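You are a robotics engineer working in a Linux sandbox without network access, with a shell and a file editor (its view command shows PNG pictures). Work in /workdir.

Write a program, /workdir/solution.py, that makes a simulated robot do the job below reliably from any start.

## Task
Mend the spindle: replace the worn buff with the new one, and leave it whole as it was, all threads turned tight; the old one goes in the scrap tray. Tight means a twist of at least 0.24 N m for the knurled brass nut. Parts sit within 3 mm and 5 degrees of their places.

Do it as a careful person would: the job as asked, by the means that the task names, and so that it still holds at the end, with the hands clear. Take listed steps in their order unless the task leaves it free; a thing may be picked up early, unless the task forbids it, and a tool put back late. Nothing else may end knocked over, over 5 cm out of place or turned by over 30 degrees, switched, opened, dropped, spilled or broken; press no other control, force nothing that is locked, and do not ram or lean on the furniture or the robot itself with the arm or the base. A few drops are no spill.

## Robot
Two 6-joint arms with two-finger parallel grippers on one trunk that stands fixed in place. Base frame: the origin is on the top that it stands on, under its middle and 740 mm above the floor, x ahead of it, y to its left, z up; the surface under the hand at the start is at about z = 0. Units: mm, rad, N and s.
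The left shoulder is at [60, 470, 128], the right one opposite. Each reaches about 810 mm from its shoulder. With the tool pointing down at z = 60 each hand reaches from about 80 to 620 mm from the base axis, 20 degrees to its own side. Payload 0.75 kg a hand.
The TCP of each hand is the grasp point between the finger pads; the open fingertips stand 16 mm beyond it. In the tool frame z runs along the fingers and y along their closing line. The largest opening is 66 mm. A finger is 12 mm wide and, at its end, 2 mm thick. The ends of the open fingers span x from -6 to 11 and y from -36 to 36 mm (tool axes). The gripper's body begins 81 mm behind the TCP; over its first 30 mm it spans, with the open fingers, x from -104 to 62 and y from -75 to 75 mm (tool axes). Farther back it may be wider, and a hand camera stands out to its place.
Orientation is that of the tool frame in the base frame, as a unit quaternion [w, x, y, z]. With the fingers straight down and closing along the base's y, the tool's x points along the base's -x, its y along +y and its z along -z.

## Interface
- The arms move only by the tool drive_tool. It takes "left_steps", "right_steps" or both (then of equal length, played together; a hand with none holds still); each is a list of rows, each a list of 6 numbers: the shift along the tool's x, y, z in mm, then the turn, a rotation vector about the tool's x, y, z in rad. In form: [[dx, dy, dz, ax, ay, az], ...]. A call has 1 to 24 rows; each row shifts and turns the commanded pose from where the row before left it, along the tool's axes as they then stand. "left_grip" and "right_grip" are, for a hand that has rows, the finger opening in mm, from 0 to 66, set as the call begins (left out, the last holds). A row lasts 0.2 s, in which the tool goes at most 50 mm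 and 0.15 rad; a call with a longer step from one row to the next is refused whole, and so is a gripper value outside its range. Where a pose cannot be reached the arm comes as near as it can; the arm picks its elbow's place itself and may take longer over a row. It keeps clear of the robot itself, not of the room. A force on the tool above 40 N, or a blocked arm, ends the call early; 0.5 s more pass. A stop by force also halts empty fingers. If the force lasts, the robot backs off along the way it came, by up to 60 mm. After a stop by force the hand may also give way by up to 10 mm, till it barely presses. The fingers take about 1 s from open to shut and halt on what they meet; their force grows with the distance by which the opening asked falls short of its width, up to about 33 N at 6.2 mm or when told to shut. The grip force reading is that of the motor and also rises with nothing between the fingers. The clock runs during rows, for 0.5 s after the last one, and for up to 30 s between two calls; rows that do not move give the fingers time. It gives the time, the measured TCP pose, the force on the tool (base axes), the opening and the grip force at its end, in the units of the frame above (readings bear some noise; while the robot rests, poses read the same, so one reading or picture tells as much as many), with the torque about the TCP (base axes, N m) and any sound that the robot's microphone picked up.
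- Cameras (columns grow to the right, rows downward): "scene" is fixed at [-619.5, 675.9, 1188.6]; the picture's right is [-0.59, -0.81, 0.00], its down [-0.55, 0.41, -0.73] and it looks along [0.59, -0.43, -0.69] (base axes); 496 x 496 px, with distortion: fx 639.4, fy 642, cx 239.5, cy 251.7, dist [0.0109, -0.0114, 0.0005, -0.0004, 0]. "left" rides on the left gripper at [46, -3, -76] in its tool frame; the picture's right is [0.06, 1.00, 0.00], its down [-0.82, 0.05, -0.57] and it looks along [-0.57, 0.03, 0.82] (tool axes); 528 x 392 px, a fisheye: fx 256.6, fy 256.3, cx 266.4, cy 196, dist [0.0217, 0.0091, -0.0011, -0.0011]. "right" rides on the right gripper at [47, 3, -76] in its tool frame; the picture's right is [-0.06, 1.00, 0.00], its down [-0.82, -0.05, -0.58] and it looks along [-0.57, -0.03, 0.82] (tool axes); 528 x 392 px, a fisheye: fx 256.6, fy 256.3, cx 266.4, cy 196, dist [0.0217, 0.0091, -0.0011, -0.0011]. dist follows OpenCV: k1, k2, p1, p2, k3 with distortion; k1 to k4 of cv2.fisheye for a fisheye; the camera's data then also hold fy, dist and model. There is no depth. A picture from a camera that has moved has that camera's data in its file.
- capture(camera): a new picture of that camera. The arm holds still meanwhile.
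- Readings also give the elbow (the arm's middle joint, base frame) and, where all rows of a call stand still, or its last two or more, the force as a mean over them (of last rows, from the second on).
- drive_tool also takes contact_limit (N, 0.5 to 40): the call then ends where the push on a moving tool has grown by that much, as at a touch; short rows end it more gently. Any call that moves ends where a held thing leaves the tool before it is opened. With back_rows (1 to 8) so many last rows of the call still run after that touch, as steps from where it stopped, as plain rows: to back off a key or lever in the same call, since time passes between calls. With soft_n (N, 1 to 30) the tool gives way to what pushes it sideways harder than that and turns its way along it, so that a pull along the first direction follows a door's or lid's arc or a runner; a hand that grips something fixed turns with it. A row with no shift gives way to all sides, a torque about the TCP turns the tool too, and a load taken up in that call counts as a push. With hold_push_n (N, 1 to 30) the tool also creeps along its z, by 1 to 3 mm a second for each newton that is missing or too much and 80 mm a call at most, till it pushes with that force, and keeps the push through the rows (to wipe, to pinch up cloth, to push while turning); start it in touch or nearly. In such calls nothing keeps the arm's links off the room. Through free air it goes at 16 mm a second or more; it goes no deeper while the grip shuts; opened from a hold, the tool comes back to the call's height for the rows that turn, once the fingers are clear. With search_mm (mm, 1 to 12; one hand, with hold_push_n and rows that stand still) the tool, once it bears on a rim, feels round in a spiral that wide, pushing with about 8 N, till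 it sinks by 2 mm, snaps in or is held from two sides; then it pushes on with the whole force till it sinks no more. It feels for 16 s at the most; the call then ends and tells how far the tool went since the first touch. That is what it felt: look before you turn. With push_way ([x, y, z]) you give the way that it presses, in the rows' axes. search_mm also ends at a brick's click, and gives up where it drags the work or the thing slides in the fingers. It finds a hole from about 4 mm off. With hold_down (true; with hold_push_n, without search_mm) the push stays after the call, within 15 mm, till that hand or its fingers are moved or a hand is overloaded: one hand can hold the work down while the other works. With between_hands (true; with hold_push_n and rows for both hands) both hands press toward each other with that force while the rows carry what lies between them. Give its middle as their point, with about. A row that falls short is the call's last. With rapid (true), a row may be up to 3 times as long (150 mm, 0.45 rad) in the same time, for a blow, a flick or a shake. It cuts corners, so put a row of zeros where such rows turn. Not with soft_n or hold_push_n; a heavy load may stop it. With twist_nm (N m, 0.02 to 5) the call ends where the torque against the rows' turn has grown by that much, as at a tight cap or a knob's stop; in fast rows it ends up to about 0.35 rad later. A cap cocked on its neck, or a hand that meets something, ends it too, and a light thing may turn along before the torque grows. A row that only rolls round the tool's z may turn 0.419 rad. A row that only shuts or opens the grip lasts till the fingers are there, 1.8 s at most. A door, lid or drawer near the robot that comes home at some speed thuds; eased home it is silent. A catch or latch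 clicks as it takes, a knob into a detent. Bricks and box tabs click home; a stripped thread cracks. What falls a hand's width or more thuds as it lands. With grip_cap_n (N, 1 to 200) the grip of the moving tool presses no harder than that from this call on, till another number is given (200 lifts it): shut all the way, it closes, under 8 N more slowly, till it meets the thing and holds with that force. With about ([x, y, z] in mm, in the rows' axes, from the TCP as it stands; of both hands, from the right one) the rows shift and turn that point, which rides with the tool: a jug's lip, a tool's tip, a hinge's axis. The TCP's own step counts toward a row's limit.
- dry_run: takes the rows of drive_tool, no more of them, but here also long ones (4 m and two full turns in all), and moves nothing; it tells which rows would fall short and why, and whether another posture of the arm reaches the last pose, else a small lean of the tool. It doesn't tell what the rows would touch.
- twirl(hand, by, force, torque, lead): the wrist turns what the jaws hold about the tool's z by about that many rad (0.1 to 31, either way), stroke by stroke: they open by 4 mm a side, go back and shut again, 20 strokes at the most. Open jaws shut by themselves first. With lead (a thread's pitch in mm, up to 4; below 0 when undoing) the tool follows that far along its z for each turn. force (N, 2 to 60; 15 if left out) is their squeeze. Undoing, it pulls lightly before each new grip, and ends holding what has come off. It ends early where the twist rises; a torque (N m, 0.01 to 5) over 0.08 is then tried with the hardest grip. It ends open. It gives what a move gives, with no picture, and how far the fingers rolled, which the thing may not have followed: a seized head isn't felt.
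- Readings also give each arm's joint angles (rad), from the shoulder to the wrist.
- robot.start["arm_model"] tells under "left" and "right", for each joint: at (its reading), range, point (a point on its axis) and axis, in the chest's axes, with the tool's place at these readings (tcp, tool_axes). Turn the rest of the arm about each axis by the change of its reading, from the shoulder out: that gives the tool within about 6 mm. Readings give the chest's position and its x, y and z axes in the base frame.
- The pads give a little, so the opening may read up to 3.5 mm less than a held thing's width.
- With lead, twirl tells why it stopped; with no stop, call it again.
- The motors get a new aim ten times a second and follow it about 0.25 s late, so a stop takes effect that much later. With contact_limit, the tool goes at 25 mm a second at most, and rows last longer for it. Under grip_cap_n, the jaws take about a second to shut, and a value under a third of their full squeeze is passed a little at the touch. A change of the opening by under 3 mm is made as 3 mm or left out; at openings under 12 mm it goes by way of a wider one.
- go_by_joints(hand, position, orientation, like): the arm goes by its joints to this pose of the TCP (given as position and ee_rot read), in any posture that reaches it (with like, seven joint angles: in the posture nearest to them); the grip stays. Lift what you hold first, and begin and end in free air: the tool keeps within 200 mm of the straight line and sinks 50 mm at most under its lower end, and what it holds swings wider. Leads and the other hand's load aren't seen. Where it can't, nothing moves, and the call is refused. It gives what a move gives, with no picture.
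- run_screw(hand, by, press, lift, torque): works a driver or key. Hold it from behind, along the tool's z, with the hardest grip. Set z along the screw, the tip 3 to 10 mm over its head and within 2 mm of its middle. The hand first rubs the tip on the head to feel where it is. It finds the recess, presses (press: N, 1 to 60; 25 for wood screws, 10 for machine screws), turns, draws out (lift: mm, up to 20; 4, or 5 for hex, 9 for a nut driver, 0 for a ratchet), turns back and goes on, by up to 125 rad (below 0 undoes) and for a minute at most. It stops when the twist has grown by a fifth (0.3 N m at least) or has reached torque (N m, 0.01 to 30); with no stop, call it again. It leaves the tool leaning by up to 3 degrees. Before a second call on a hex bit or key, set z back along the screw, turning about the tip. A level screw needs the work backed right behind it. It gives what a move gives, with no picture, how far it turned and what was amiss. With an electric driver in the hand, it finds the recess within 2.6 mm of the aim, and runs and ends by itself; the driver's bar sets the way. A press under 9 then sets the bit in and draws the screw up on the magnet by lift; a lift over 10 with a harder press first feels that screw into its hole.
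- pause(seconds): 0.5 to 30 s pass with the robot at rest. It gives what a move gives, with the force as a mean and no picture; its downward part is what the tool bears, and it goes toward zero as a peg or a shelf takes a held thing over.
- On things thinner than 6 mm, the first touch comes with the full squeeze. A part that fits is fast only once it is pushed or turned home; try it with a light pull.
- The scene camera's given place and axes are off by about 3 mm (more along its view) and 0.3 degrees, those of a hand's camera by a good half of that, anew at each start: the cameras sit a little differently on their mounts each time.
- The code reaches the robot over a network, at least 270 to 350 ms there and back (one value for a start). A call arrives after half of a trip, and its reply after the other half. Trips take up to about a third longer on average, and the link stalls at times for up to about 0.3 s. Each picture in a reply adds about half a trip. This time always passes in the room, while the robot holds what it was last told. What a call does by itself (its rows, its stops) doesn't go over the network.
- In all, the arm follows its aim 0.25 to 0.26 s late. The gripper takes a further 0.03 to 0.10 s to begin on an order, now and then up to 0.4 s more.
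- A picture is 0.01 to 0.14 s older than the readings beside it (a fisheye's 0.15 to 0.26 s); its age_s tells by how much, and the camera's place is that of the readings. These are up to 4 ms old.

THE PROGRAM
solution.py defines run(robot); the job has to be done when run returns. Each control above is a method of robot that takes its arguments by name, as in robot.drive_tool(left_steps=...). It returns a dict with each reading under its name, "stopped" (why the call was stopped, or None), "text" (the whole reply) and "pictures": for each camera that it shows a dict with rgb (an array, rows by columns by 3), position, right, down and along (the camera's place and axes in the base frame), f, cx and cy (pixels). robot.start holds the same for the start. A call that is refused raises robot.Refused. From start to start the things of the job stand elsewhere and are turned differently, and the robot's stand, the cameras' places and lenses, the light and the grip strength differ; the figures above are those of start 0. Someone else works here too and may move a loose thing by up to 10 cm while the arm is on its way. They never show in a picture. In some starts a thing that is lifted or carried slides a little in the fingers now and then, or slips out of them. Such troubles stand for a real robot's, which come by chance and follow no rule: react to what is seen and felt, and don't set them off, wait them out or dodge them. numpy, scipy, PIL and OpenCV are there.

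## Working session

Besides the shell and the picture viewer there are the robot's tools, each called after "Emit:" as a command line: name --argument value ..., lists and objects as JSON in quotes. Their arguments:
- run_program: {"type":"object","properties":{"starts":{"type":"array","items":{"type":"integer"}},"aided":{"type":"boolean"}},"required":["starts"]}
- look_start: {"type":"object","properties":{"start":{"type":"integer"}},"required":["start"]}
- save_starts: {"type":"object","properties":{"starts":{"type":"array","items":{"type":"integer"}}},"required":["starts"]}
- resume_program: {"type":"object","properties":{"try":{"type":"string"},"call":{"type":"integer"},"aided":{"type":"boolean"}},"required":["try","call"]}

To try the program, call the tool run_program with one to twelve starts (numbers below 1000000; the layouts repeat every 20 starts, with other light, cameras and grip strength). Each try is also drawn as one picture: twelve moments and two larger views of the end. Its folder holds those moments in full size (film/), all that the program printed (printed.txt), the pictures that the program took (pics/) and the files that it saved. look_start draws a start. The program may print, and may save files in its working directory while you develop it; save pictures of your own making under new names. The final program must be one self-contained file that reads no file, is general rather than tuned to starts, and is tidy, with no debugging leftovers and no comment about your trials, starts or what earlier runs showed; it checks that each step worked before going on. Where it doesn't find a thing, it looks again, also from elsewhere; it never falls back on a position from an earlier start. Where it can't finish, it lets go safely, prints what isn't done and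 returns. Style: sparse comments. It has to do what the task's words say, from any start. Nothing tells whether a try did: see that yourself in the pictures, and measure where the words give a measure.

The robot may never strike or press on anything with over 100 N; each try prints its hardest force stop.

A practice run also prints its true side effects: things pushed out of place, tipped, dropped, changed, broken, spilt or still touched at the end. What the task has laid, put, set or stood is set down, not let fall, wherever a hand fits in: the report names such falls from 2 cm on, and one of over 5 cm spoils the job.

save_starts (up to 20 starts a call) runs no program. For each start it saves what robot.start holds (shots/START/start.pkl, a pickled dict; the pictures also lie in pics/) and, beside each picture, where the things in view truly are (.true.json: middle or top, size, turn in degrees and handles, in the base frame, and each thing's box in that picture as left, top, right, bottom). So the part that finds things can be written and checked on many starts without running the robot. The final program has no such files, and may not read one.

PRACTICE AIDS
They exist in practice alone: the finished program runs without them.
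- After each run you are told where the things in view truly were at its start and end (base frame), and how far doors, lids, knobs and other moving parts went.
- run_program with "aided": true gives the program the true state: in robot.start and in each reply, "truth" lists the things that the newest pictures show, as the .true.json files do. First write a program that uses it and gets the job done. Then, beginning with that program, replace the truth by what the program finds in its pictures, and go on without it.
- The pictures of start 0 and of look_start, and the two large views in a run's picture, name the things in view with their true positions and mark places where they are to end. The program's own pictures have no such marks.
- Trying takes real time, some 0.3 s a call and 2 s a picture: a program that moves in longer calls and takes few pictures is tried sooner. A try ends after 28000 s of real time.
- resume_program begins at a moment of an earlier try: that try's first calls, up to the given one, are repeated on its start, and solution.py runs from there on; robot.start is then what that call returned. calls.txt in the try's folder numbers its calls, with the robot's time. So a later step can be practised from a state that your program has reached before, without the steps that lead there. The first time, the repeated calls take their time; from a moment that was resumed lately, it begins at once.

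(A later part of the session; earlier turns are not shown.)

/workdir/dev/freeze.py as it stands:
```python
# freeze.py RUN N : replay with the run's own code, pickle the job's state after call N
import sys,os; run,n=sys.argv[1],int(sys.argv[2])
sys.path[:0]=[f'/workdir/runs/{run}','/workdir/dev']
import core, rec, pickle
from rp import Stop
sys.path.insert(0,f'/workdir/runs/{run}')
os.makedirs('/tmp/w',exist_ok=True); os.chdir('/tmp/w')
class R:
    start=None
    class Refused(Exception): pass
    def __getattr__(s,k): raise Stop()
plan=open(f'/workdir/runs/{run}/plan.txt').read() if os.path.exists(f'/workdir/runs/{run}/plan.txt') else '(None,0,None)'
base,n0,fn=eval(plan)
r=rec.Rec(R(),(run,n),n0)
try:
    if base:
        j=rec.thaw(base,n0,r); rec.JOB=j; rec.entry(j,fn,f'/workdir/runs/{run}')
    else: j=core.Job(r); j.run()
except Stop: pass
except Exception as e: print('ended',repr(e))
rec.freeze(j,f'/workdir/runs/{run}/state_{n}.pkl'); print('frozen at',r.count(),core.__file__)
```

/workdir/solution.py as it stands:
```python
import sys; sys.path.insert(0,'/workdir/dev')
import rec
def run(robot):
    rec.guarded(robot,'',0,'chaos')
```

```bash
cd /workdir; head -c 22000 src/e_job.py
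```

```text
# ---------------------------------------------------------------- the job

CARRY = SHAFT_TOP + 16
THREAD, LEAD, SWEEP, TIGHT = 10.0, 1.5, 2.8, 0.36
STROKE = LEAD * SWEEP / np.pi
FEELERS = np.vstack([np.zeros((3, 3)), ring_of(1.2)[::4][[0, 3, 1, 4, 2, 5]], ring_of(2.4)[1::3]])
SWAYS = np.vstack([np.zeros(3)] + [ring_of(r)[[12, 0, 12, 6, 18, 6, 15, 3, 15, 9, 21, 9]] for r in (5, 7)])
MEETING = np.array([220.0, 0, 330])
SWINGS = (0.0, 0.5, -0.5, 1.0, -1.0, 1.5, -1.5)


class Job:
    def __init__(self, robot):
        self.robot = robot
        self.arms = self.left, self.right = Arm(robot, "left"), Arm(robot, "right")
        self.stack, self.new = make_parts()
        self.nut, self.worn = self.stack[-1], self.stack[0]
        self.parts = self.stack + [self.new]
        self.spindle = self.foot = self.tray = self.busy = self.first_place = None
        self.nut_home = self.nut.seat
        self.red = tray_cells(View(robot.start["pictures"]["scene"]))
        self.trained, self.clutter, self.steps = [], [], []

    def run(self):
        self.survey()
        self.new.arm, self.worn.arm = self.arms
        upper = self.stack[1:]
        if apart(self.new.place, self.left.shoulder) < NEAREST[self.new.pitch]:
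            self.steps = [(Job.park, self.new)]
        self.steps += [(Job.park, part) for part in upper[::-1]] + [(Job.scrap, self.worn)]
        self.steps += [(Job.mount, part) for part in [self.new] + upper]
        self.finish()

    def finish(self):
        while self.steps:
            self.bring(*self.steps[0])
            self.steps.pop(0)
        mark(self, "tighten")  #dev
        self.tighten(self.nut.arm)
        self.use(None)

    def bring(self, deliver, part):
        """Take a part up and deliver it. One that slips is looked for and taken up again."""
        part.arm = part.arm or self.arm_for(part)
        for _ in range(8):
            mark(self, part.name, deliver.__name__, part.arm.side)  #dev
            try:
                self.fetch(part, deliver is not Job.park)
                if deliver(self, self.busy, part):
                    return
            except Slipped as slip:
                print(slip)
                mark(self, "slipped")  #dev
                self.recover(slip.arm, part, slip.where)
                if deliver is Job.mount and part in self.stack or deliver is Job.scrap and self.in_tray(part):
                    return
        raise Trouble(f"the {part.name} does not stay in the fingers")

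    def arm_for(self, part):
        """The arm nearer the spindle, unless the other one reaches it well and has more room for the part."""
        near, far = sorted(self.arms, key=lambda arm: apart(arm.shoulder, self.foot))
        if not self.serves(far, part):
            return near
        return max((near, far), key=lambda arm: min(self.free_spot(part, (arm, Hold.on(part)))[1], 18))

    def serves(self, arm, part):
        return arm.solve(Hold.on(part), self.foot + UP * CARRY + 20 * arm.outward(self.foot)) is not None

    def fetch(self, part, proper):
        """Get the part into a hand; if proper, into its own arm's and with its own grip."""
        if part.arm.held is part:  #dev
            return  #dev
        if part in self.stack:
            self.use(part.arm)
            return self.unscrew(part.arm) if part is self.nut else self.draw_off(part.arm, part)
        for _ in range(10):
            take = self.pick if part.up[2] > 0 else self.flip if part.radius > 30 else self.turn_over
            if not take(part):
                self.find(self.busy, part, part.place, 150, [self.busy.look()])
                continue
            if part is not self.worn and self.serves(self.busy, part):
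                part.arm = self.busy
            if not proper or self.busy is part.arm and part.arm.hold.suits(part):
                return
            self.park(self.busy, part)
        raise Trouble(f"there is no good grip on the {part.name}")

    def recover(self, arm, part, lost):
        """Find a part that has left the fingers, on the shaft or on the table."""
        arm.let_go(part.opening)
        if part.seat == SHOULDER + sum(p.height for p in self.stack) and apart(lost, self.foot) < 180:
            z = part.seat + THREAD * (part is self.nut)
            self.use(part.arm)
            self.travel(part.arm, self.foot + UP * max(z + 25, SHAFT_TOP - 70), Hold.on(part))
            if self.on_shaft(part.arm, part, z) is not None:
                return self.stack.append(part)
        self.find(self.busy, part, lost, 300)

    # ------------------------------------------------------------ finding things

    def survey(self):
        """Look over the table with both hands, and find the spindle, the new buff and the tray."""
        for arm in self.arms:
            arm.sync()
            shots = []
            for heading in (75, 45, 15):
                arm.stand_by(heading)
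                shots.append(arm.shoot())
                if arm is self.right:
                    self.red |= self.red_cells()
            arm.calibrate([self.robot.start["pictures"][arm.side]] + [picture for picture, _ in shots])
            arm.views = [arm.develop(*shot) for shot in shots]
        self.find_spindle()
        self.find_tray(self.right.views)
        self.find_new_buff()
        note("survey", self.foot, self.new.place, self.tray)  #dev

    def find_spindle(self):
        bodies, sightings = spindle_bodies(self.stack), []
        for arm in self.arms:
            for view in chain(arm.views, [] if sightings else self.lookouts(arm, (60, 90, 30))):
                fits = [fit_resting(view, bodies, frame(p=p), 15, 0.075) for _, p in scan(view, bodies, [250, 0, 0], 250)[:3]]
                fit = max(fits, key=lambda f: f.support * (f.count > 600), default=None)
                if fit and fit.support > 0.6 and fit.count > 600:
                    sightings.append((arm, view, fit))
                    break
        if not sightings:
            raise Trouble("the spindle was not found")
        self.foot = np.mean([apply(view.pose, fit.pose[:3, 3]) for _, view, fit in sightings], 0) * [1, 1, 0]
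        self.spindle = frame(p=self.foot)
        for arm, view, fit in sightings:
            arm.learn(self.spindle, fit, view.q)

    def find_tray(self, views=()):
        seen = []
        for view in chain(views, self.lookouts(self.right, (75, 45, 15, 90, 60, 30, -10))):
            seen.append(self.right.reckon_again(view))
            self.tray = tray_middle(seen, self.worn.place) if len(seen) >= 3 else None
            if self.tray is not None:
                return
        raise Trouble("the scrap tray was not found")

    def lookouts(self, arm, headings):
        for heading in headings:
            self.use(arm, train=False)
            self.rise(arm)
            arm.stand_by(heading)
            yield self.view_past_load(arm)

    def close_views(self, arm, around):
        """Pictures from above a stretch of the table, then from farther off."""
        out, far = arm.outward(around), apart(around, arm.shoulder)
        for back, aside in ((120, 0), (60, 90), (60, -90), (200, 0)):
            target = arm.shoulder * [1, 1, 0] + out * np.clip(far - back, 210, 440) + np.cross(UP, out) * aside
            self.use(arm)
            self.travel(arm, target + UP * 240, Hold.pitched(0))
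            yield arm.look()
        yield from self.lookouts(arm, (75, 45, 15))

    def find_new_buff(self):
        """It stands apart from the spindle, with bare table about it."""
        part, bodies = self.new, [(self.new.shape, frame())]
        more = chain(self.lookouts(self.left, (60, 30, 0, 90, -20)), self.lookouts(self.right, (75, 45, 15)))
        for view in chain(map(self.left.reckon_again, self.left.views), more):
            for _, place in [f for f in scan(view, bodies, [200, 150, 0], 300) if apart(f[1], self.foot) > 60][:8]:
                M = self.confirm(view, part, place)
                if M is not None and view.share(view.painted(WOOD), M[:3, 3] + ring_of(part.radius + 20)) > 0.4:
                    part.place = self.first_place = M[:3, 3]
                    return
        raise Trouble("the new buff was not found")

    def find(self, arm, part, around, reach, views=()):
        """Search for a part within reach of a point, however it lies."""
        around, decoys = around * [1, 1, 0], []
        for view in chain(views, self.close_views(arm, around), self.close_views(self.other(arm), around)):
            if self.search(view, part, around, reach, decoys):
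                decoys.append(part.place)
                if self.inspect(part):
                    note("found", part.name, part.place, "lean %.0f" % lean(part.up), "off by", part.place - around)  #dev
                    return
        raise Trouble(f"the {part.name} was not found")

    def inspect(self, part):
        """Make sure of a part from close above. One that stands on its rim is pushed over."""
        for _ in range(5):
            middle = (part.place + part.up * part.height / 2) * [1, 1, 0]
            upright = part.but(place=middle, up=UP, pitch=0)
            if not self.approach(upright, max(2 * part.radius - part.tips + 15, 45), aslant=True):
                break
            if not self.search(self.busy.look(), part, middle, 50):
                break
            if abs(part.up[2]) > 0.5:
                return True
            self.topple(self.busy, part)
        part.place = None
        return False

    def search(self, view, part, around, reach, decoys=()):
        """Whether the picture shows the part among the other things. Notes how it lies."""
        known = [(p, along(p.up, p.place)) for p in self.others(part)]
        for other, M in known + [(p, frame(p=self.foot + UP * p.seat)) for p in self.stack]:
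            if apart(M[:3, 3], around) > 12:
                view.screen(other.shape, inv(view.pose) @ M)
        allowed = (self.heights(self.arms, part) < 36) & (apart(TABLE, around) < reach)
        allowed &= sum(apart(TABLE, place) < 25 for place in decoys) < 2
        if part.paints == [RED]:
            allowed &= apart(TABLE, self.tray) > 125
        fit = fit_fallen(view, part, allowed)
        fit and snap("x", view, [(part.shape, frame())], fit.pose)  #dev
        part.rest_at(view.pose @ fit.pose if fit else None)
        return part.place is not None

    def sight(self, arm, view=None):
        """Find the spindle in a picture and learn from it. Gives its pose as the arm reckons from here, or None."""
        view, bodies = view or arm.look(), spindle_bodies(self.stack)
        M, J = arm.expect(self.spindle, arm.q)
        spread = 4 * J @ arm.doubt @ J.T + np.diag([1.5] * 3 + [0.006] * 3) ** 2
        for reach in (0, 8, 30):
            fit = Fit(view, bodies, best_aim(view, bodies, M, reach) if reach else M, spread, M)
            if fit.support > 0.68 or reach == 8 and fit.support > 0.55:
                break
        note("sight", "%.2f/%d" % (fit.support, fit.count), view.pose[:3, :3] @ (apply(fit.pose, UP * 170) - apply(M, UP * 170)), "q45", arm.q[3:5], reach)  #dev
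        snap("s", view, bodies, fit.pose)  #dev
        if fit.support < 0.5 or fit.count < 40:
            return None
        if abs(arm.q[4]) > 0.25:
            arm.learn(self.spindle, fit, arm.q)
        return view.pose @ fit.pose

    def on_shaft(self, arm, part, z, doubt=2.0):
        """The middle of the part's underside, if it is seen on the shaft at about height z; else None."""
        view, bodies = arm.look(), [(part.shape, frame())]
        C = inv(view.pose)
        view.screens.append((SHAFT, C @ self.spindle))
        fits = [Fit(view, bodies, C @ frame(p=self.foot + UP * (z + dz)), spread_in(C, (1, 1, 3), [0.01] * 3),
                    widths=(2, 1.5, 1.2, 1.2)) for dz in doubt * np.array([0, -1, 1, -2, 2])]
        fit = max(fits, key=lambda f: f.support)
        place = apply(view.pose, fit.pose[:3, 3])
        note("on shaft", part.name, "%.2f/%d" % (fit.support, fit.count), place - self.foot, "hand", arm.where() - place, "exp %.1f" % z)  #dev
        snap("n", view, bodies, fit.pose)  #dev
        return place if fit.support > 0.5 else None

    def confirm(self, view, part, place, doubt=10.0):
        """The part's pose, if it rests about at place; else None."""
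        fit = fit_resting(view, [(part.shape, frame())], along(part.up, place), doubt, doubt / 200)
        M = view.pose @ fit.pose
        note("confirm", part.name, "%.2f/%d" % (fit.support, fit.count), M[:3, 3] - place, "z %.1f tilt %.1f" % (M[2, 3], lean(M[:3, 2], part.up))) if fit.support > 0.4 or doubt < 10 else 0  #dev
        snap("t", view, [(part.shape, frame())], fit.pose)  #dev
        return M if fit.support > 0.6 and fit.count > 3 * part.radius and lean(M[:3, 2], part.up) < 10 else None

    def spot(self, arm, part):
        """Look from close by whether a part is still about at its place, and note just how it lies."""
        view, bodies = arm.look(), [(part.shape, frame())]
        M = self.confirm(view, part, part.place, 5)
        if M is None:
            aimed = view.pose @ best_aim(view, bodies, inv(view.pose) @ along(part.up, part.place), 30)
            M = self.confirm(view, part, aimed[:3, 3], 8)
        if M is not None:
            part.rest_at(M)
        return M is not None

    def view_past_load(self, arm, view=None):
        view = view or arm.look()
        if arm.held:
            view.screen(arm.held.shape, inv(arm.mount) @ along(arm.hold.axis, arm.hold.point))
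        return view

    def check_hold(self, arm):
        """Measure how the part sits in the fingers. Gives the picture, with the part as a thing in the way."""
        view, part = arm.look(), arm.held
        fit = fit_held(view, part, arm.mount, arm.hold)
        T = arm.mount @ fit.pose
        note("held", part.name, "%.2f/%d" % (fit.support, fit.count), T[:3, 3] - arm.hold.point, np.degrees(np.cross(arm.hold.axis, T[:3, 2])), "gap", arm.gap)  #dev
        snap("h", view, [(part.shape, frame())], fit.pose)  #dev
        if fit.support > 0.5:
            arm.hold = arm.hold.but(point=T[:3, 3], axis=T[:3, 2])
        elif part.soft and fit.support < 0.3:
            raise Slipped(arm, part)
        return self.view_past_load(arm, view)

    def in_tray(self, part):
        return part.place is not None and apart(part.place, self.tray) < 55 and abs(part.up[2]) > 0.95

    # ------------------------------------------------------------ room on the table

    def others(self, part):
        """The other parts that are off the spindle."""
        return [p for p in self.parts if p.name != part.name and p.place is not None]

    def heights(self, arms, part):
        """How high things other than part may stand on each cell. What has not been seen bare counts as tall."""
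        views = [arm.reckon_again(view) for arm in arms for view in arm.views]
        bare = np.any([view.cells(view.painted(WOOD)) for view in views], 0) | (apart(TABLE, self.first_place) < 70)
        bare = cv2.morphologyEx(bare.astype(np.uint8), cv2.MORPH_CLOSE, np.ones((3, 3), np.uint8)) > 0
        heights = np.where(bare, 0, 280.0)
        low = [(arm.shoulder, 200, TRAY_RIM) for arm in self.arms] + [(self.tray, 135, TRAY_RIM), (self.foot, 110, 14)]
        for middle, radius, height in low:
            heights[~bare & (apart(TABLE, middle) < radius)] = height
        things = [(place, 50, TRAY_RIM) for place in self.clutter + [self.tray]]
        things += [(self.foot, 8, SHAFT_TOP), (self.foot, 28, SHOULDER)]
        things += [(self.foot, p.radius, p.seat + p.height) for p in self.stack]
        things += [(p.place, p.radius, p.height) for p in self.others(part)]
        for middle, radius, height in things:
            heights = np.maximum(heights, height * (apart(TABLE, middle) < radius))
        return heights

    def room(self, heights, arm, part, hold, places):
        """How far the open hand stays from other things, when it is about the part at each of the places."""
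        out = unit((places - arm.shoulder) * [1, 1, 0]) @ rot(UP * hold.swing).T
        aside, room = np.cross(UP, out), np.inf
        for *middle, radius in hand_balls(part.opening):
            d = hold.axes @ (middle - hold.point)
            under = places + out * d[0] + aside * d[1]
            clear = distance_from(heights > max(places[..., 2].max(), 0) + max(d[2] - radius - 5, 3))
            room = np.minimum(room, at_cells(clear, under) - radius)
        return room

    def free_spot(self, part, *hands):
        """A place on bare table that each of these arms can serve with its hold, and the room there."""
        heights, cells = self.heights({arm for arm, _ in hands}, part), TABLE.reshape(-1, 3)
        far = np.array([apart(cells, arm.shoulder) for arm, _ in hands])
        room = [at_cells(distance_from(heights > 0), cells) - max(part.radius, 30) - 5]
        room += [self.room(heights, arm, part, hold, cells) for arm, hold in hands]
        room += [apart(cells, p.place) - part.radius - 45 for p in self.others(part)]
        room += [far.min(0) - NEAREST[part.pitch] - 15, apart(cells, self.foot) - part.radius - 90, cells[:, 0]]
        room = np.min(room, 0)
        merit = 4 * np.minimum(room, 22) - apart(cells, self.foot) / 4 - far[-1] / 20
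        usable = np.flatnonzero((room > -5) & (far.max(0) < 680))
        for k in usable[np.argsort(-merit[usable])][::3]:
            if all(arm.solve(hold, cells[k] + UP * CARRY + 20 * arm.outward(cells[k])) is not None for arm, hold in hands):
                note("spot", hands[0][0].side, cells[k], "room %.0f" % room[k])  #dev
                return cells[k], room[k]
        return None, 0

    def grips(self, arm, part, swing):
        """The holds for a part on the table with the hand turned aside by swing, and how awkward each is."""
        if part.pitch != RIM_PITCH:
            for pitch in part.pitches:
                awkward = 4 * (pitch != part.pitch) + 6 * (pitch > 20 and (swing != 0) + (part.pitch <= 20))
                yield awkward, Hold.on(part, pitch, swing).but(up=part.up)
            return
        out = arm.outward(part.place, swing)
        rim = part.up * (part.height - part.width) - part.radius * unit(out - part.up * (out @ part.up))
        tip = np.array([out, np.cross(UP, out), UP]) @ (rim + 11 * out - 7 * UP)
        for way in (1, -1) if part.place[2] + tip[2] > 3 else ():
            hold = Hold.edgewise(RIM_PITCH, way, swing)
            yield 0, hold.but(point=[4.3, -way * part.opening / 2, 16.5] - tip @ hold.axes)

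    def best_hold(self, arm, part):
        """The way to grip a part on the table that has room and keeps nearest to the part's own; None if none has."""
        heights, ways = self.heights([arm], part), []
        for swing in SWINGS:
            for awkward, hold in self.grips(arm, part, swing):
                room = self.room(heights, arm, part, hold, part.place)
                if room > -20:
                    ways.append((max(0, 8 - room) + 8 * abs(swing) + awkward, len(ways), hold))
        for cost, _, hold in sorted(ways):
            if arm.can_take(hold, part.place + UP * CARRY, part.place + hold.up * 45, part.place - UP * 3):
                note("way", arm.side, "%.0f deg" % (180 - lean(hold.axis)), hold.swing, "cost %.0f" % cost)  #dev
                return cost, hold
        return np.inf, None

    # ------------------------------------------------------------ getting about

    def other(self, arm):
        return self.right if arm is self.left else self.left

    def use(self, arm, train=True):
        """Send the other arm out of the way. An arm's first use begins with a few looks at the spindle."""
        if self.busy not in (None, arm):
            self.rise(self.busy)
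            self.busy.stand_by()
        self.busy = arm
        if arm and train and arm not in self.trained:
            self.trained.append(arm)
            for back, z, pitch in ((120, 280, 10), (90, 135, 35), (50, 215, 20)):
                target = self.foot - back * arm.outward(self.foot) + UP * z
                holds = [Hold.pitched(p) for p in range(pitch, 60, 8)]
                arm.move(target, hold=next((h for h in holds if arm.solve(h, target + UP * 15) is not None), holds[-1]))
                arm.views.append(arm.look())
                self.sight(arm, arm.views[-1])

    def rise(self, arm):
        for _ in range(3):
            if arm.where()[2] < CARRY - 5:
                above = np.r_[arm.where()[:2], CARRY]
                if arm.reach(arm.hold, above, arm.q) is None:
                    arm.swing(arm.dipped(CARRY))
                else:
                    arm.move(above)

    def travel(self, arm, target, hold=None):
        """Go to target: straight if it is near by, else up, across and down."""
        hold, here = hold or arm.hold, arm.where()
        high = max(target[2], here[2])
        if apart(here, target) > 60 or hold.axis @ arm.hold.axis < 0.98 or hold.swing != arm.hold.swing:
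            self.rise(arm)
            high = max(target[2], CARRY)
        for _ in range(3):
            if arm.move(np.r_[target[:2], high], hold=hold):
                break
        if high > target[2] + 1 and apart(arm.where(), target) < 25:
            arm.move(target)

    # ------------------------------------------------------------ on the table

    def approach(self, part, height, aslant=False):
        """Bring an open hand above a part: that of its own arm, unless that has no room. False if neither can.

        If aslant, the hand stays back so that the fingers point at the part.
        """
        ways = {}
        for arm in (part.arm, self.other(part.arm)):
            if not ways or ways[part.arm][0] > 20:
                self.use(arm)
                ways[arm] = self.best_hold(arm, part)
        arm = min(ways, key=lambda arm: ways[arm][0])
        hold = ways[arm][1]
        if hold is not None:
            back = a
```

```bash
cd /workdir; tail -c +22001 src/e_job.py
```

```text
slant * hold.axes[0, 2] / hold.axes[2, 2] * arm.outward(part.place, hold.swing)
            self.use(arm)
            self.travel(arm, part.place + (hold.up + back) * height, hold)
            arm.grip(part.opening)
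        return hold is not None

    def pick(self, part):
        """Take a part from the table. False if it is not at its place or the grip fails."""
        if not self.approach(part, 45):
            raise Trouble(f"neither hand can get at the {part.name}")
        arm = self.busy
        if not self.spot(arm, part):
            return False
        arm.move(part.place + part.up * 18, pace=12)
        if not self.spot(arm, part):
            return False
        arm.move(part.place, pace=8, contact_limit=20)
        arm.settle(part.place, 1.5, 1.0, 2)
        state(arm, part.place, "at")  #dev
        if not arm.take_hold(part):
            arm.let_go(part.opening)
            arm.move(arm.where() + part.up * 45, pace=12)
            return False
        part.rest_at(None)
        arm.move(arm.where() + arm.hold.up * 25, pace=8)
        arm.hold = arm.hold.but(up=UP)
        self.check_hold(arm)
        return True

    def flip(self, part):
        """Take a disc that lies upside down by its rim, roll the wrist half a turn and lay it down again."""
        twin = part.overturned()
        if not self.approach(twin, 70):
            raise Trouble(f"neither hand can get at the {part.name}")
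        arm = self.busy
        out, way = arm.outward(twin.place, arm.hold.swing), arm.hold.side[0]
        arm.move(twin.place - 22 * out + 70 * UP, twin.place - 22 * out + 12 * UP, pace=12)
        if not self.spot(arm, twin):
            return False
        arm.move(twin.place - 22 * out, pace=6, contact_limit=20)
        arm.settle(twin.place - 22 * out, 2, 1.5, 2)
        arm.move(twin.place, pace=6, contact_limit=20)
        state(arm, twin.place, "under")  #dev
        arm.move(twin.place + 8 * out + 20 * UP, pace=5, gap=twin.width + 12)
        if not arm.take_hold(twin):
            arm.let_go(twin.opening)
            arm.move(arm.where() - 35 * out, pace=8)
            return False
        part.rest_at(None)
        arm.move(arm.where() + UP * 220)
        # The far rim meets the table first, and the near one follows the lower finger down.
        hold = Hold.edgewise(RIM_PITCH + 6, -way)
        hold.point = np.array([4.3, way * twin.width / 2, 6 + 2 * part.radius]) - part.radius * hold.axes[0]
        spot = self.free_spot(twin, (arm, hold))[0]
        spot = twin.place * [1, 1, 0] if spot is None else spot
        arm.swing(arm.line(hold, [twin.place + UP * 220], 999)[-1])
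        arm.hold = hold
        self.travel(arm, spot + UP * 20)
        arm.move(spot, pace=5, contact_limit=12)
        state(arm, spot, "laid")  #dev
        part.place = spot
        arm.let_go(66)
        arm.move(arm.where() - 35 * arm.outward(spot), pace=5)
        return False

    def topple(self, arm, part):
        """Push a part that stands on its rim over onto its underside."""
        out, touch = unit(part.up * [1, 1, 0]), part.place + UP * 0.65 * part.radius
        start, end = touch + out * (part.height + 16), touch - out * (0.4 * part.radius + 8)
        arm.grip(0)
        arm.move(start + UP * 30, start, hold=arm.hold.but(point=FINGER_CORNER - [5, 0, 0]), pace=10)
        arm.settle(start, 2.5, 1.5)
        arm.move(end, pace=5, contact_limit=20)
        arm.move(arm.where() + UP * 60)
        part.place, part.up = part.place - out * part.radius, UP

    def turn_over(self, part):
        """Take up a part that lies upside down and pass it to the other hand. False if it lies there again."""
        twin = part.overturned()
        if not self.pick(twin):
            return False
        giver, taker = self.busy, self.other(self.busy)
        self.use(taker)
        try:
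            passed = self.pass_over(giver, taker, part)
        finally:
            part.rest_at(None)
            for arm in (giver, taker):
                arm.move(arm.where() + arm.hold.up * 50, pace=12)
                arm.hold = arm.hold.but(up=UP, roll=0.0)
            for arm in (giver, taker):
                arm.stand_by()
        if passed:
            self.check_hold(taker)
        else:
            self.use(giver)
            self.park(giver, twin)
            part.place = twin.place
        return passed

    def pass_over(self, giver, taker, part):
        """The hands meet fingertips to fingertips, with their closing lines crossed."""
        up = unit(taker.shoulder - giver.shoulder)
        taker.stand_by()
        taker.grip(part.opening)
        giver.hold, taker.hold = giver.hold.swung(0).but(up=-up), Hold.on(part, 0).but(up=up)
        part.place, part.up = MEETING - up * part.height, up
        q = taker.solve(taker.hold, part.place + up * 60)
        offers = [giver.solve(giver.hold.but(roll=roll), MEETING) for roll in np.linspace(-1.6, 1.6, 17)]
        giver.swing(min(offers, key=lambda offer: abs(giver.pose(offer)[:3, 1] @ taker.pose(q)[:3, 1])))
        giver.hold.roll = giver.q[5]
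        taker.swing(q)
        for gap in (35, 15, 0):
            if not self.spot(taker, part):
                return False
            taker.move(part.place + part.up * gap, hold=taker.hold.but(up=part.up), pace=8, contact_limit=20)
        taker.settle(part.place, 1.5, 1.5, 2)
        state(taker, part.place, "at")  #dev
        if not taker.take_hold(part):
            taker.let_go(part.opening)
            return False
        giver.let_go(giver.held.opening)
        return True

    def lower(self, arm, target):
        """Go down till the held part is at target or rests. Gives how far above target it stopped."""
        for depth in (0, 2, 2, 2):
            free = arm.move(target - UP * depth, pace=5, learn=False, contact_limit=20)
            state(arm, target, "lowered")  #dev
            if arm.where()[2] < target[2] + 3 or free and depth:
                break
        return arm.where()[2] - target[2]

    def set_down(self, arm, part, spot):
        """Lower the part from above onto a spot and let go. False if something is in the way."""
        arm.move(spot + UP * 15, pace=12)
        self.check_hold(arm)
        if self.lower(arm, spot) > 9:
            return False
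        part.place = arm.where()
        arm.let_go(part.opening)
        arm.move(arm.where() + UP * 45, pace=12)
        return True

    def park(self, arm, part):
        for _ in range(5):
            spot, _ = self.free_spot(part, (arm, arm.hold.swung(0)), (part.arm, Hold.on(part)))
            if spot is None:
                break
            self.travel(arm, spot + UP * CARRY, arm.hold.swung(0))
            view = self.check_hold(arm)
            near = apart(TABLE, spot) < part.radius + 20
            taken = near & view.cells(~view.painted(WOOD))
            note("spot seen", (near & view.cells(~view.mask)).sum(), "of", near.sum(), "taken", taken.sum())  #dev
            snap("f", view, [(part.shape, frame())], inv(view.pose) @ frame(p=spot))  #dev
            if taken.sum() < 0.1 * near.sum() + 10 and self.set_down(arm, part, spot):
                if not self.spot(arm, part):
                    self.find(arm, part, part.place, 150)
                return True
            self.clutter.append(TABLE[taken].mean(0) if taken.any() else spot)
        raise Trouble(f"there is no clear place for the {part.name}")

    def red_cells(self):
        return tray_cells(View(self.robot.capture(camera="scene")["pictures"]["scene"]))

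    def tray_moved(self):
        """Whether the fixed camera shows red about the tray where it has shown none before."""
        red = self.red_cells()
        strays = red & (distance_from(self.red) > 8) & (apart(TABLE, self.tray) < 250)
        note("tray", red.sum(), "before", self.red.sum(), "strays", strays.sum())  #dev
        self.red |= red
        return strays.sum() > 25

    def scrap(self, arm, part):
        for _ in range(5):
            spot = self.tray + UP * TRAY_FLOOR
            holds = (arm.hold.swung(swing) for swing in sorted(SWINGS, key=lambda s: (s < 0, abs(s))))
            hold = next((h for h in holds if arm.can_take(h, spot + UP * CARRY, spot - UP * 8)), None)
            if hold is None:
                raise Trouble("the scrap tray is out of reach")
            self.travel(arm, spot + UP * 50, hold)
            if not self.tray_moved() and self.set_down(arm, part, spot):
                if not self.spot(arm, part) or self.tray_moved():
                    self.find(arm, part, part.place, 150)
                    self.find_tray()
                return self.in_tray(part)
            self.find_tray()
        raise Trouble(f"the {part.name} could not be put into the tray")

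    # ------------------------------------------------------------ on the shaft

    def draw_off(self, arm, part):
        self.travel(arm, self.foot + UP * (CARRY - 3), Hold.on(part))
        arm.grip(part.opening)
        self.sight(arm)
        for _ in range(4):
            arm.move(self.foot + UP * (part.seat + 18), pace=15)
            seen = self.sight(arm)
            seat = apply(self.spindle if seen is None else seen, UP * part.seat)
            arm.move(seat, pace=8)
            arm.settle(seat, 1.5, 1.0, 2)
            state(arm, seat, "at")  #dev
            if arm.take_hold(part):
                self.stack.pop()
                if self.lift_off(arm, seat):
                    return self.check_hold(arm)
                self.lower(arm, seat)
                self.stack.append(part)
            arm.let_go(part.opening)
        raise Trouble(f"the {part.name} does not come off")

    def lift_off(self, arm, seat):
        """Draw the held part up along the shaft. False if it sticks."""
        way = seat + UP * 18, self.foot + UP * max(SHAFT_TOP - 10, seat[2] + 18), self.foot + UP * CARRY
        arm.move(*way, pace=8, learn=False)
        state(arm, self.foot, "lifted")  #dev
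        if "force" not in arm.stop:
            self.rise(arm)
        return arm.where()[2] > SHAFT_TOP + 6

    def sight_tip(self, arm, part, side):
        """Look past the held part at the shaft's tip. Gives the posture and the tip's place in the camera."""
        aside = np.cross(UP, arm.outward(self.foot)) * side * (part.radius + 16)
        self.travel(arm, self.foot + aside + UP * CARRY, arm.hold.swung(0))
        view = self.check_hold(arm)
        seen = self.sight(arm, view)
        if seen is None:
            return []
        C = inv(view.pose)
        fit = Fit(view, TIP, C @ seen, spread_in(C, (0.7, 0.7, 0.05), [0.0003] * 3), widths=(2, 1.5, 1.2))
        tip = apply(fit.pose if fit.support > 0.6 else C @ seen, UP * SHAFT_TOP)
        note("tip", "%.2f" % fit.support, apply(view.pose, tip) - apply(seen, UP * SHAFT_TOP), apply(arm.pose() @ arm.mount, tip) - self.foot)  #dev
        snap("p", view, TIP, fit.pose)  #dev
        return [(arm.q, tip)]

    def find_shaft(self, arm, part):
        """Bring the bore down onto the shaft; after a miss, look again and try close by. None if the grip is askew."""
        out = arm.outward(self.foot)
        side = 1 if np.cross(out, arm.where() - self.foot)[2] > 0 else -1
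        sightings, early = [], 0.0
        for k, feeler in enumerate(FEELERS @ rot(-UP * arm.bearing(self.foot))):
            sightings += self.sight_tip(arm, part, side * (-1) ** k)
            if not arm.hold.suits(part):
                return None
            tips = [apply(arm.pose(q) @ arm.mount, tip) for q, tip in sightings] or [self.foot + UP * SHAFT_TOP]
            seen = np.mean(tips, 0)
            # A touch that comes early shows how far the pictures are off along the line of sight.
            tip = seen + early * (UP - 0.6 * out)
            aim = tip + feeler - (0.3 + part.pitch / 80) * out
            arm.move(aim + UP * 11, pace=12)
            arm.poise(aim - UP, 6)
            state(arm, seen, "hover")  #dev
            depth = tip[2] - arm.dip(tip[2] - 3.5)
            state(arm, seen, "  dip")  #dev
            if 0.3 < depth < 2.5:
                depth = tip[2] - arm.dip(tip[2] - 5.5)
                state(arm, seen, "  dip")  #dev
            if depth >= 2.5:
                return tip
            early = np.clip(early - depth, 0, 2.5)
            arm.dip(tip[2] + 8)
        raise Trouble(f"the {part.name} does not go onto the shaft")

    def slide_on(self, arm, part, tip):
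        """Lower the held part to its seat. Each step of its bore may catch at the thread's end, and is swayed past."""
        for _ in range(3):
            for low in sorted({0, part.steps[-1][1]}):
                below = tip + UP * (THREAD_END - low - 8 - SHAFT_TOP)
                for sway in SWAYS @ rot(-UP * arm.bearing(self.foot)):
                    arm.move(below + sway, pace=3, learn=False)
                    state(arm, below, "swayed")  #dev
                    if arm.where()[2] < below[2] + 4:
                        break
            if self.lower(arm, tip + UP * (part.seat - SHAFT_TOP)) < 15:
                return True
        return False

    def mount(self, arm, part):
        """Put the held part on the shaft: on its seat or, for the nut, on the start of the thread."""
        tip = self.find_shaft(arm, part)
        if tip is None:
            self.park(arm, part)
            return False
        z = part.seat + THREAD * (part is self.nut)
        if part is self.nut:
            arm.dip(tip[2] - 5.5)
        elif not self.slide_on(arm, part, tip):
            raise Trouble(f"the {part.name} does not go down to its seat")
        arm.let_go(part.opening)
        arm.move(arm.where() + UP * 15, pace=8, hold=Hold.on(part))
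        place = self.on_shaft(arm, part, z)
        if place is None:
            raise Slipped(arm, part)
        self.stack.append(part)
        if abs(place[2] - z) > 3:
            raise Trouble(f"the {part.name} does not sit on its seat")
        return True

    # ------------------------------------------------------------ the nut

    def regrip_nut(self, arm, roll, z):
        """Open, wind the wrist to roll and centre the fingers on the nut, whose underside is about at z."""
        nut, arm.held = self.nut, None
        if apart(arm.where(Hold.on(nut)), self.foot) > 3.5:
            arm.grip(nut.opening)
            arm.move(self.foot + UP * z, hold=Hold.on(nut).but(roll=arm.q[5]), pace=8)
        arm.roll(roll - arm.wound(), nut.opening - 4)
        arm.hold = Hold.on(nut).but(roll=arm.q[5])
        place = self.on_shaft(arm, nut, z)
        note("yaw", yaw())  #dev
        place = self.foot + UP * z if place is None else place
        arm.settle(place, 1.2, 1.2, 2)
        return place[2]

    def unscrew(self, arm):
        nut = self.nut
        self.travel(arm, self.foot + UP * (CARRY - 3), Hold.on(nut))
        arm.grip(nut.opening - 6)
        self.sight(arm)
        z = nut.seat + THREAD * nut.loose
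        arm.move(self.foot + UP * z, pace=8)
        for stroke in range(14):
            z = self.regrip_nut(arm, SWEEP, z)
            if not stroke and not nut.loose:
                self.nut_home = z
            z += STROKE
            arm.roll(-2 * SWEEP, 0)
            state(arm, self.foot, "stroke")  #dev
            if z > self.nut_home + THREAD - 3:
                if arm.slide(7) > 2 and arm.slide(7) > 2:
                    break
                state(arm, self.foot, "  pulled")  #dev
                arm.send([arm.rest()])
        else:
            raise Trouble("the nut does not come off")
        arm.held, nut.loose = self.stack.pop(), True
        arm.slide(CARRY - arm.where()[2])
        arm.roll(-arm.wound())
        arm.hold = Hold.on(nut)
        self.check_hold(arm)

    def tighten(self, arm):
        """Start the nut in a light grip, run it down, slowly near its seat, and turn on till it twice holds the twist."""
        z, met, proofs = self.nut_home + THREAD, False, 0
        self.travel(arm, self.foot + UP * z, Hold.on(self.nut))
        for _ in range(26):
            z = self.regrip_nut(arm, -SWEEP, z)
            left = z - self.nut_home
            starting = left > THREAD - 1.2
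            arm.grip(0, grip_cap_n=8 if starting and not met else 200)
            if not met:
                if starting:
                    arm.send([arm.rest(arm.dipped(arm.where()[2] - 3))])
                met = not arm.roll(2 * SWEEP, step=0.41 if left > STROKE + 1.2 else 0.12, twist_nm=0.12)
                state(arm, self.foot, "stroke " + arm.stop[:60])  #dev
                z = max(z - STROKE, self.nut_home)
            elif left > THREAD / 2:
                met = False
                arm.roll(-0.2)
            else:
                met = not arm.roll(0.7, step=0.03, twist_nm=TIGHT - 0.05 * proofs) and "torque" in arm.stop
                state(arm, self.foot, "firm " + arm.stop[:60])  #dev
                proofs = proofs + 1 if met else 0
                if proofs == 2:
                    break
        else:
            raise Trouble("the nut does not come tight")
        arm.roll(-arm.wound(), self.nut.opening)
        arm.hold = Hold.on(self.nut)
        place = self.on_shaft(arm, self.nut, self.nut_home)
        note("yaw", yaw())  #dev
        if place is None or abs(place[2] - self.nut_home) > 1.5:
            raise Trouble("the nut is tight, but does not bear on the flange")

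    # ------------------------------------------------------------ giving up

    def withdraw(self):
        """Set down what is held, open the hand and take it away."""
        arm = self.busy
        if arm is None:
            return
        if arm.held in self.parts and (apart(arm.where(), self.foot) > 15 or arm.where()[2] > SHAFT_TOP):
            with suppress(Trouble, self.robot.Refused):
                self.park(arm, arm.held)
        with suppress(Trouble, self.robot.Refused):
            if arm.held:
                arm.slide(-arm.where()[2], contact_limit=12)
        with suppress(Trouble, self.robot.Refused):
            arm.let_go(66)
            arm.slide(20)
            self.use(None)


def run(robot):
    job = Job(robot)
    try:
        job.run()
    except (Trouble, robot.Refused) as trouble:
        note("FAILED", trouble, where(trouble))  #dev
        print(f"Stopped: {trouble}.")
        print("Not done:", ", ".join([f"{step.__name__} the {part.name}" for step, part in job.steps] + ["tighten the nut"]))
        job.withdraw()
```

```bash
cd /workdir; cat dev/t.sh; ls runs/037_start234 | head -30; . dev/t.sh; t 037_start234 60 130 200
```

```text
t () 
{ 
    awk -v a=$2 -v b=$3 '{n=substr($1,2)+0} n>=a && n<=b' runs/$1/trace.txt | sed -E 's/ +/ /g; s/\. / /g; s/\.\]/]/g' | cut -c1-${4:-170}
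}
calls.pkl
calls.txt
core.py
exp.py
film
film.png
ov
pics
plan.txt
printed.txt
solution.py
state_17.pkl
state_70.pkl
state_82.pkl
trace.txt
truth.txt
[64 142s] held nut 0.95/93 [-0.34 0.04 -0.71] [0.34 0.27 0 ] gap 32.6
[64 142s] spot left [280 195 0] room 22
[66 146s] held nut 0.92/93 [-0.05 0.01 -0.05] [-0.11 -0.39 -0 ] gap 32.6
[66 146s] spot seen 185 of 185 taken 0
[69 150s] # drive_tool None ['heard: thud']
[70 152s] DROP nut at [280 197 167] foot [201 61 -0]
[70 152s] == slipped
[75 159s] on shaft nut 0.20/118 [ 0.02 0.54 172.53] hand [-1.93 1.36 27.82] exp 172.0
[77 164s] fallen 0.96/184 [223 272 13 173] 0.98/0.00 0.91/186 [223 272 12 177] 0.98/0.00 0.95/126 [224 271 -6 4] 0.98/0.00
[78 164s] way left 0 deg 0.5 cost 4
[82 174s] fallen 0.84/183 [221 272 16 179] 0.97/0.00 0.84/181 [221 272 16 179] 0.97/0.00 0.83/183 [221 272 16 180] 0.97/0.00
[82 174s] found nut [221.21 272.01 15.69] lean 180 off by [-58.8 74.34 15.69]
[82 174s] == nut park left
[83 174s] way left 0 deg 0.5 cost 4
[87 182s] confirm nut 0.81/181 [ 0.2 -0.07 -0.48] z -0.8 tilt 0.4
[89 185s] confirm nut 0.85/180 [0.25 0.15 0.09] z -0.7 tilt 1.0
[90 188s] at [-0.55 -0.91 -0.64] tilt [0.1 0.1] gap 53.8 F [ 1 0 -1] M [-0.02 0.04 0.04] q6 0.55
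[91 190s] grip nut 35.3 32.7
[93 193s] held nut 0.73/163 [-0.76 -0.01 -0.95] [-0.17 -0.9 0 ] gap 35.3
[97 206s] sight 0.79/1075 [ 7.7 -3.6 1.35] q45 [0.06 1.6 ] 8
[99 210s] sight 0.78/1286 [0.22 0 0.9 ] q45 [0 0.53] 0
[101 213s] sight 0.79/948 [-0.12 0.03 0.54] q45 [0.04 1.21] 0
[107 235s] confirm nut 0.85/123 [ 0.22 -3 -6.02] z 324.0 tilt 0.2
[109 239s] confirm nut 0.86/124 [-0.34 -0.08 -0.26] z 323.7 tilt 0.2
[111 242s] confirm nut 0.91/123 [-0.03 0.27 0.39] z 324.1 tilt 0.4
[112 245s] at [-0.42 0.92 -1.1 ] tilt [-54.5 -17.6] gap 58.1 F [-1 1 -0] M [ 0.06 0.02 -0.09] q6 -0.01
[113 246s] grip nut 35.0 32.9
[122 273s] held nut 0.97/111 [-0.11 -0.17 0.2 ] [0.27 0.66 0 ] gap 35.0
[122 273s] FAILED there is no clear place for the nut [('run', 1064), ('finish', 1068), ('bring', 1081), ('park', 1612)] [('nut', [([293, -409, 321], 4)])]
[123 273s] END
```

```bash
cd /workdir; cat dev/build.py; sed -n 1,200p dev/exp.py | grep -n "def \|^[A-Z]" ; grep -n "def chaos" -A45 dev/exp.py
```

```text
import glob,sys,re,os
code=''.join(open(f).read() for f in sorted(glob.glob('/workdir/src/*.py')))
open('/workdir/dev/core.py','w').write(code+'\nfrom rec import note, snap, state, mark, where, yaw\n')
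if 'final' in sys.argv:
    open('/workdir/solution.py','w').write(''.join(l for l in code.splitlines(True) if not l.rstrip().endswith('#dev')))
else:
    a=sys.argv[1:]
    if len(a)==1: a=['',0,a[0]]
    if a and a[0] and not os.path.exists(f'/workdir/runs/{a[0]}/state_{a[1]}.pkl'): os.system(f'python3 /workdir/dev/freeze.py {a[0]} {a[1]}')
    open('/workdir/solution.py','w').write(f'''import sys; sys.path.insert(0,'/workdir/dev')
import rec
def run(robot):
    rec.guarded(robot,{a[0] if a else None!r},{int(a[1]) if a else 0},{a[2] if a[2:] else None!r})
''')
3:def fresh(a):
5:def lift1(j):
13:def reshape(j):
17:def steps(a,s,zs,tag='up'):
22:def lift2(j):
28:def squash(j,a,p):
35:def lift3(j):
43:def ins(j,a,p,offs):
53:def ins1(j):
57:def tn():
60:def nut1(j):
73:def nut2(j):
81:def nut3(j):
89:def steps_(a,n,d,tag):
95:def nut4(j):
117:def nut5(j):
132:def slip1(j):
137:def slipall(j):
142:def truth_of(part):
146:def planar(a,point,target,theta):
153:def throw(j,part,theta,rng):
170:def drops(j):
185:def cycle(j,part,theta,rng):
195:def repark(j):
198:def refind(j):
200:def drops2(j):
224:def chaos(j,p=0.13):
225-    import core
226-    rng=np.random.default_rng(int(abs(j.left.q[0]*1e5+j.right.q[1]*1e6+j.left.q[3]*1e7))%99991)
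227-    orig=core.Arm.play; count={}
228-    def play(a,rows,goal,gap=None,**o):
229-        h=a.held
230-        if h in j.parts and len(rows)>6 and gap is None and not o and count.get(h.name,0)<2 and rng.random()<p and np.abs(np.array(rows)[:,:3]).sum()>20:
231-            count[h.name]=count.get(h.name,0)+1
232-            k=int(rng.integers(2,min(len(rows)-2,24))); S=a.side+'_steps'
233-            a.call('drive_tool',**{S:rows[:k]})
234-            w=a.where()
235-            if w[2]>90 and (apart(w,j.foot)>70 or w[2]>200):
236-                t=unit(rng.normal(size=2))*rng.uniform(0,.11)
237-                a.call('drive_tool',**{S:[[0,0,0,float(t[0]),float(t[1]),0]]*3},about=[float(x) for x in a.hold.point])
238-            a.call('drive_tool',**{S:rows[k:k+2],a.side+'_grip':float(min(66,h.width+12))})
239-            a.sync(); note('DROP',h.name,'at',w.round(),'foot',j.foot.round())
240-            raise Slipped(a,h)
241-        return orig(a,rows,goal,gap,**o)
242-    core.Arm.play=play
243-    core.Job.tighten=lambda *a:None
244-    try: j.run()
245-    except Trouble as e:
246-        note('FAILED',e,rec.where(e)[-4:],[(p.name,truth_of(p)) for p in j.parts if p.name in str(e)]); print('Stopped',e)
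247-        j.robot.capture(camera='scene')
```

```bash
cd /workdir; . dev/t.sh; t 037_start222 650 720 200; echo ------; t 037_start227 566 600 200; echo -----; t 037_start237 600 630 200; ls runs/037_start222/state* runs/037_start227/state* runs/037_start237/state* | tr '\n' ' '
```

```text
[650 1306s] grip nut 32.6 33.1
[652 1309s] held nut 0.97/89 [-1.45 -0 -0.42] [-0.46 0.13 0 ] gap 32.6
[656 1317s] # drive_tool None ['heard: thud']
[657 1318s] DROP nut at [111 81 190] foot [196 37 0]
[657 1318s] == slipped
[661 1322s] on shaft nut 0.22/116 [ -0.13 0.03 170.61] hand [ 1.72 0.02 27.08] exp 172.0
[663 1326s] fallen 0.86/147 [141 162 17 92] 0.94/0.00 0.65/147 [148 180 16 85] 0.86/0.06 0.67/67 [439 137 18 85] 0.71/0.29
[664 1326s] way left 20 deg 0.0 cost 4
[668 1335s] fallen 0.94/121 [140 163 18 91] 0.97/0.00
[673 1348s] way left 20 deg 0.0 cost 4
[677 1354s] fallen 0.94/121 [134 146 -0 0] 0.99/0.00 0.93/122 [134 146 -0 0] 0.99/0.00
[677 1354s] found nut [134.42 146.45 -0.17] lean 0 off by [-11.33 101.84 -0.17]
[677 1354s] == nut mount left
[678 1354s] way left 20 deg 0.0 cost 4
[682 1361s] confirm nut 0.98/124 [-0.01 -0.21 -0.18] z -0.4 tilt 0.3
[684 1364s] confirm nut 0.98/119 [-0.14 0.32 0.61] z 0.3 tilt 0.1
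[687 1371s] at [ 1.15 -0.02 0.7 ] tilt [-0.3 -0.2] gap 57.9 F [-0 0 -0] M [-0.05 -0.05 -0.03] q6 0.01
[688 1372s] grip nut 32.8 33.2
[690 1375s] held nut 0.94/96 [ 2.96 -0.19 -0.39] [ 0.26 0.45 -0.09] gap 32.8
[690 1375s] spot left [155 205 0] room 23
[691 1378s] # drive_tool stopped in row 6 (left hand): the held thing left the tool; the commanded pose is now the []
[692 1379s] == slipped
[697 1387s] on shaft nut 0.18/116 [ -0.26 0.02 168.53] hand [ 1.98 0.52 29.61] exp 172.0
[699 1391s] fallen 0.84/123 [155 125 2 35] 0.92/0.00 0.74/183 [155 127 15 178] 0.93/0.00 0.79/126 [155 127 -6 1] 0.93/0.00
[700 1391s] way left 42 deg 0.0 cost 10
[704 1400s] fallen 0.87/176 [157 129 17 180] 0.91/0.00 0.75/121 [158 129 -3 2] 0.90/0.00
[704 1400s] found nut [157.23 128.61 16.82] lean 180 off by [ 11.64 -56.83 16.82]
[704 1400s] == nut mount left
[707 1412s] FAILED neither hand can get at the nut [('bring', 1080), ('fetch', 1110), ('turn_over', 1531), ('pick', 1461)] [('nut', [([150, 163, 32], 0)])]
[708 1412s] END
------
[569 1136s] # drive_tool None ['heard: thud']
[570 1137s] DROP flange at [238 50 188] foot [301 5 -0]
[570 1137s] == slipped
[575 1143s] on shaft flange 0.19/193 [ -0.15 0.45 148.07] hand [ 1.03 -0.06 24.33] exp 148.0
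[578 1149s] fallen 0.99/144 [236 54 13 179] 0.97/0.07 0.99/142 [236 54 13 176] 0.97/0.07 0.92/143 [236 55 12 141] 0.97/0.07
[579 1149s] way left 42 deg 0.5 cost 22
[581 1158s] way right 42 deg -1.5 cost 31
[586 1169s] fallen 0.93/146 [235 54 15 176] 0.85/0.05 0.92/145 [235 54 14 176] 0.85/0.04
[586 1169s] found flange [234.85 54.13 14.55] lean 180 off by [-20.81 44.64 14.55]
[586 1169s] == flange mount left
[589 1181s] FAILED neither hand can get at the flange [('bring', 1080), ('fetch', 1110), ('turn_over', 1531), ('pick', 1461)] [('flange', [([244, 49, 8], 176)])]
[590 1181s] END
-----
[601 1217s] held flange 0.88/155 [-0.39 -0.06 -1.36] [ 0.1 -0.14 -0.04] gap 29.0
[605 1225s] # drive_tool None ['heard: thud']
[606 1226s] DROP flange at [230 3 193] foot [305 -39 0]
[606 1226s] == slipped
[611 1233s] on shaft flange 0.17/200 [ 0.25 0.33 152.11] hand [-2.38 -0.81 18.79] exp 148.0
[614 1238s] fallen 0.88/120 [225 -0 15 175] 0.97/0.05 0.83/121 [226 1 12 179] 0.97/0.06 0.82/115 [225 -2 19 171] 0.98/0.06
[615 1238s] way right 42 deg -0.5 cost 36
[617 1247s] way left 42 deg 0.5 cost 20
[621 1257s] fallen 0.92/151 [224 -1 13 180] 0.85/0.03
[621 1257s] found flange [223.86 -0.6 12.51] lean 180 off by [-48.43 20.44 12.51]
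[621 1257s] == flange mount right
[625 1271s] FAILED neither hand can get at the flange [('bring', 1080), ('fetch', 1110), ('turn_over', 1531), ('pick', 1461)] [('flange', [([231, -11, 7], 180)])]
[626 1271s] END
runs/037_start222/state_110.pkl runs/037_start222/state_120.pkl runs/037_start222/state_143.pkl runs/037_start222/state_17.pkl runs/037_start222/state_196.pkl runs/037_start222/state_216.pkl runs/037_start222/state_238.pkl runs/037_start222/state_258.pkl runs/037_start222/state_278.pkl runs/037_start222/state_312.pkl runs/037_start222/state_35.pkl runs/037_start222/state_386.pkl runs/037_start222/state_405.pkl runs/037_start222/state_418.pkl runs/037_start222/state_445.pkl runs/037_start222/state_45.pkl runs/037_start222/state_464.pkl runs/037_start222/state_479.pkl runs/037_start222/state_499.pkl runs/037_start222/state_518.pkl runs/037_start222/state_57.pkl runs/037_start222/state_580.pkl runs/037_start222/state_610.pkl runs/037_start222/state_640.pkl runs/037_start222/state_657.pkl runs/037_start222/state_67.pkl runs/037_start222/state_677.pkl runs/037_start222/state_692.pkl runs/037_start222/state_704.pkl runs/037_start222/state_83.pkl runs/037_start222/state_93.pkl runs/037_start227/state_101.pkl runs/037_start227/state_121.pkl runs/037_start227/state_134.pkl runs/037_start227/state_139.pkl runs/037_start227/state_155.pkl runs/037_start227/state_17.pkl runs/037_start227/state_233.pkl runs/037_start227/state_254.pkl runs/037_start227/state_274.pkl runs/037_start227/state_295.pkl runs/037_start227/state_300.pkl runs/037_start227/state_322.pkl runs/037_start227/state_336.pkl runs/037_start227/state_350.pkl runs/037_start227/state_365.pkl runs/037_start227/state_379.pkl runs/037_start227/state_422.pkl runs/037_start227/state_438.pkl runs/037_start227/state_447.pkl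 runs/037_start227/state_478.pkl runs/037_start227/state_521.pkl runs/037_start227/state_547.pkl runs/037_start227/state_552.pkl runs/037_start227/state_570.pkl runs/037_start227/state_586.pkl runs/037_start227/state_79.pkl runs/037_start237/state_110.pkl runs/037_start237/state_160.pkl runs/037_start237/state_17.pkl runs/037_start237/state_181.pkl runs/037_start237/state_201.pkl runs/037_start237/state_223.pkl runs/037_start237/state_240.pkl runs/037_start237/state_253.pkl runs/037_start237/state_268.pkl runs/037_start237/state_282.pkl runs/037_start237/state_305.pkl runs/037_start237/state_329.pkl runs/037_start237/state_344.pkl runs/037_start237/state_358.pkl runs/037_start237/state_400.pkl runs/037_start237/state_405.pkl runs/037_start237/state_437.pkl runs/037_start237/state_44.pkl runs/037_start237/state_481.pkl runs/037_start237/state_494.pkl runs/037_start237/state_508.pkl runs/037_start237/state_542.pkl runs/037_start237/state_572.pkl runs/037_start237/state_587.pkl runs/037_start237/state_606.pkl runs/037_start237/state_621.pkl runs/037_start237/state_95.pkl 
```

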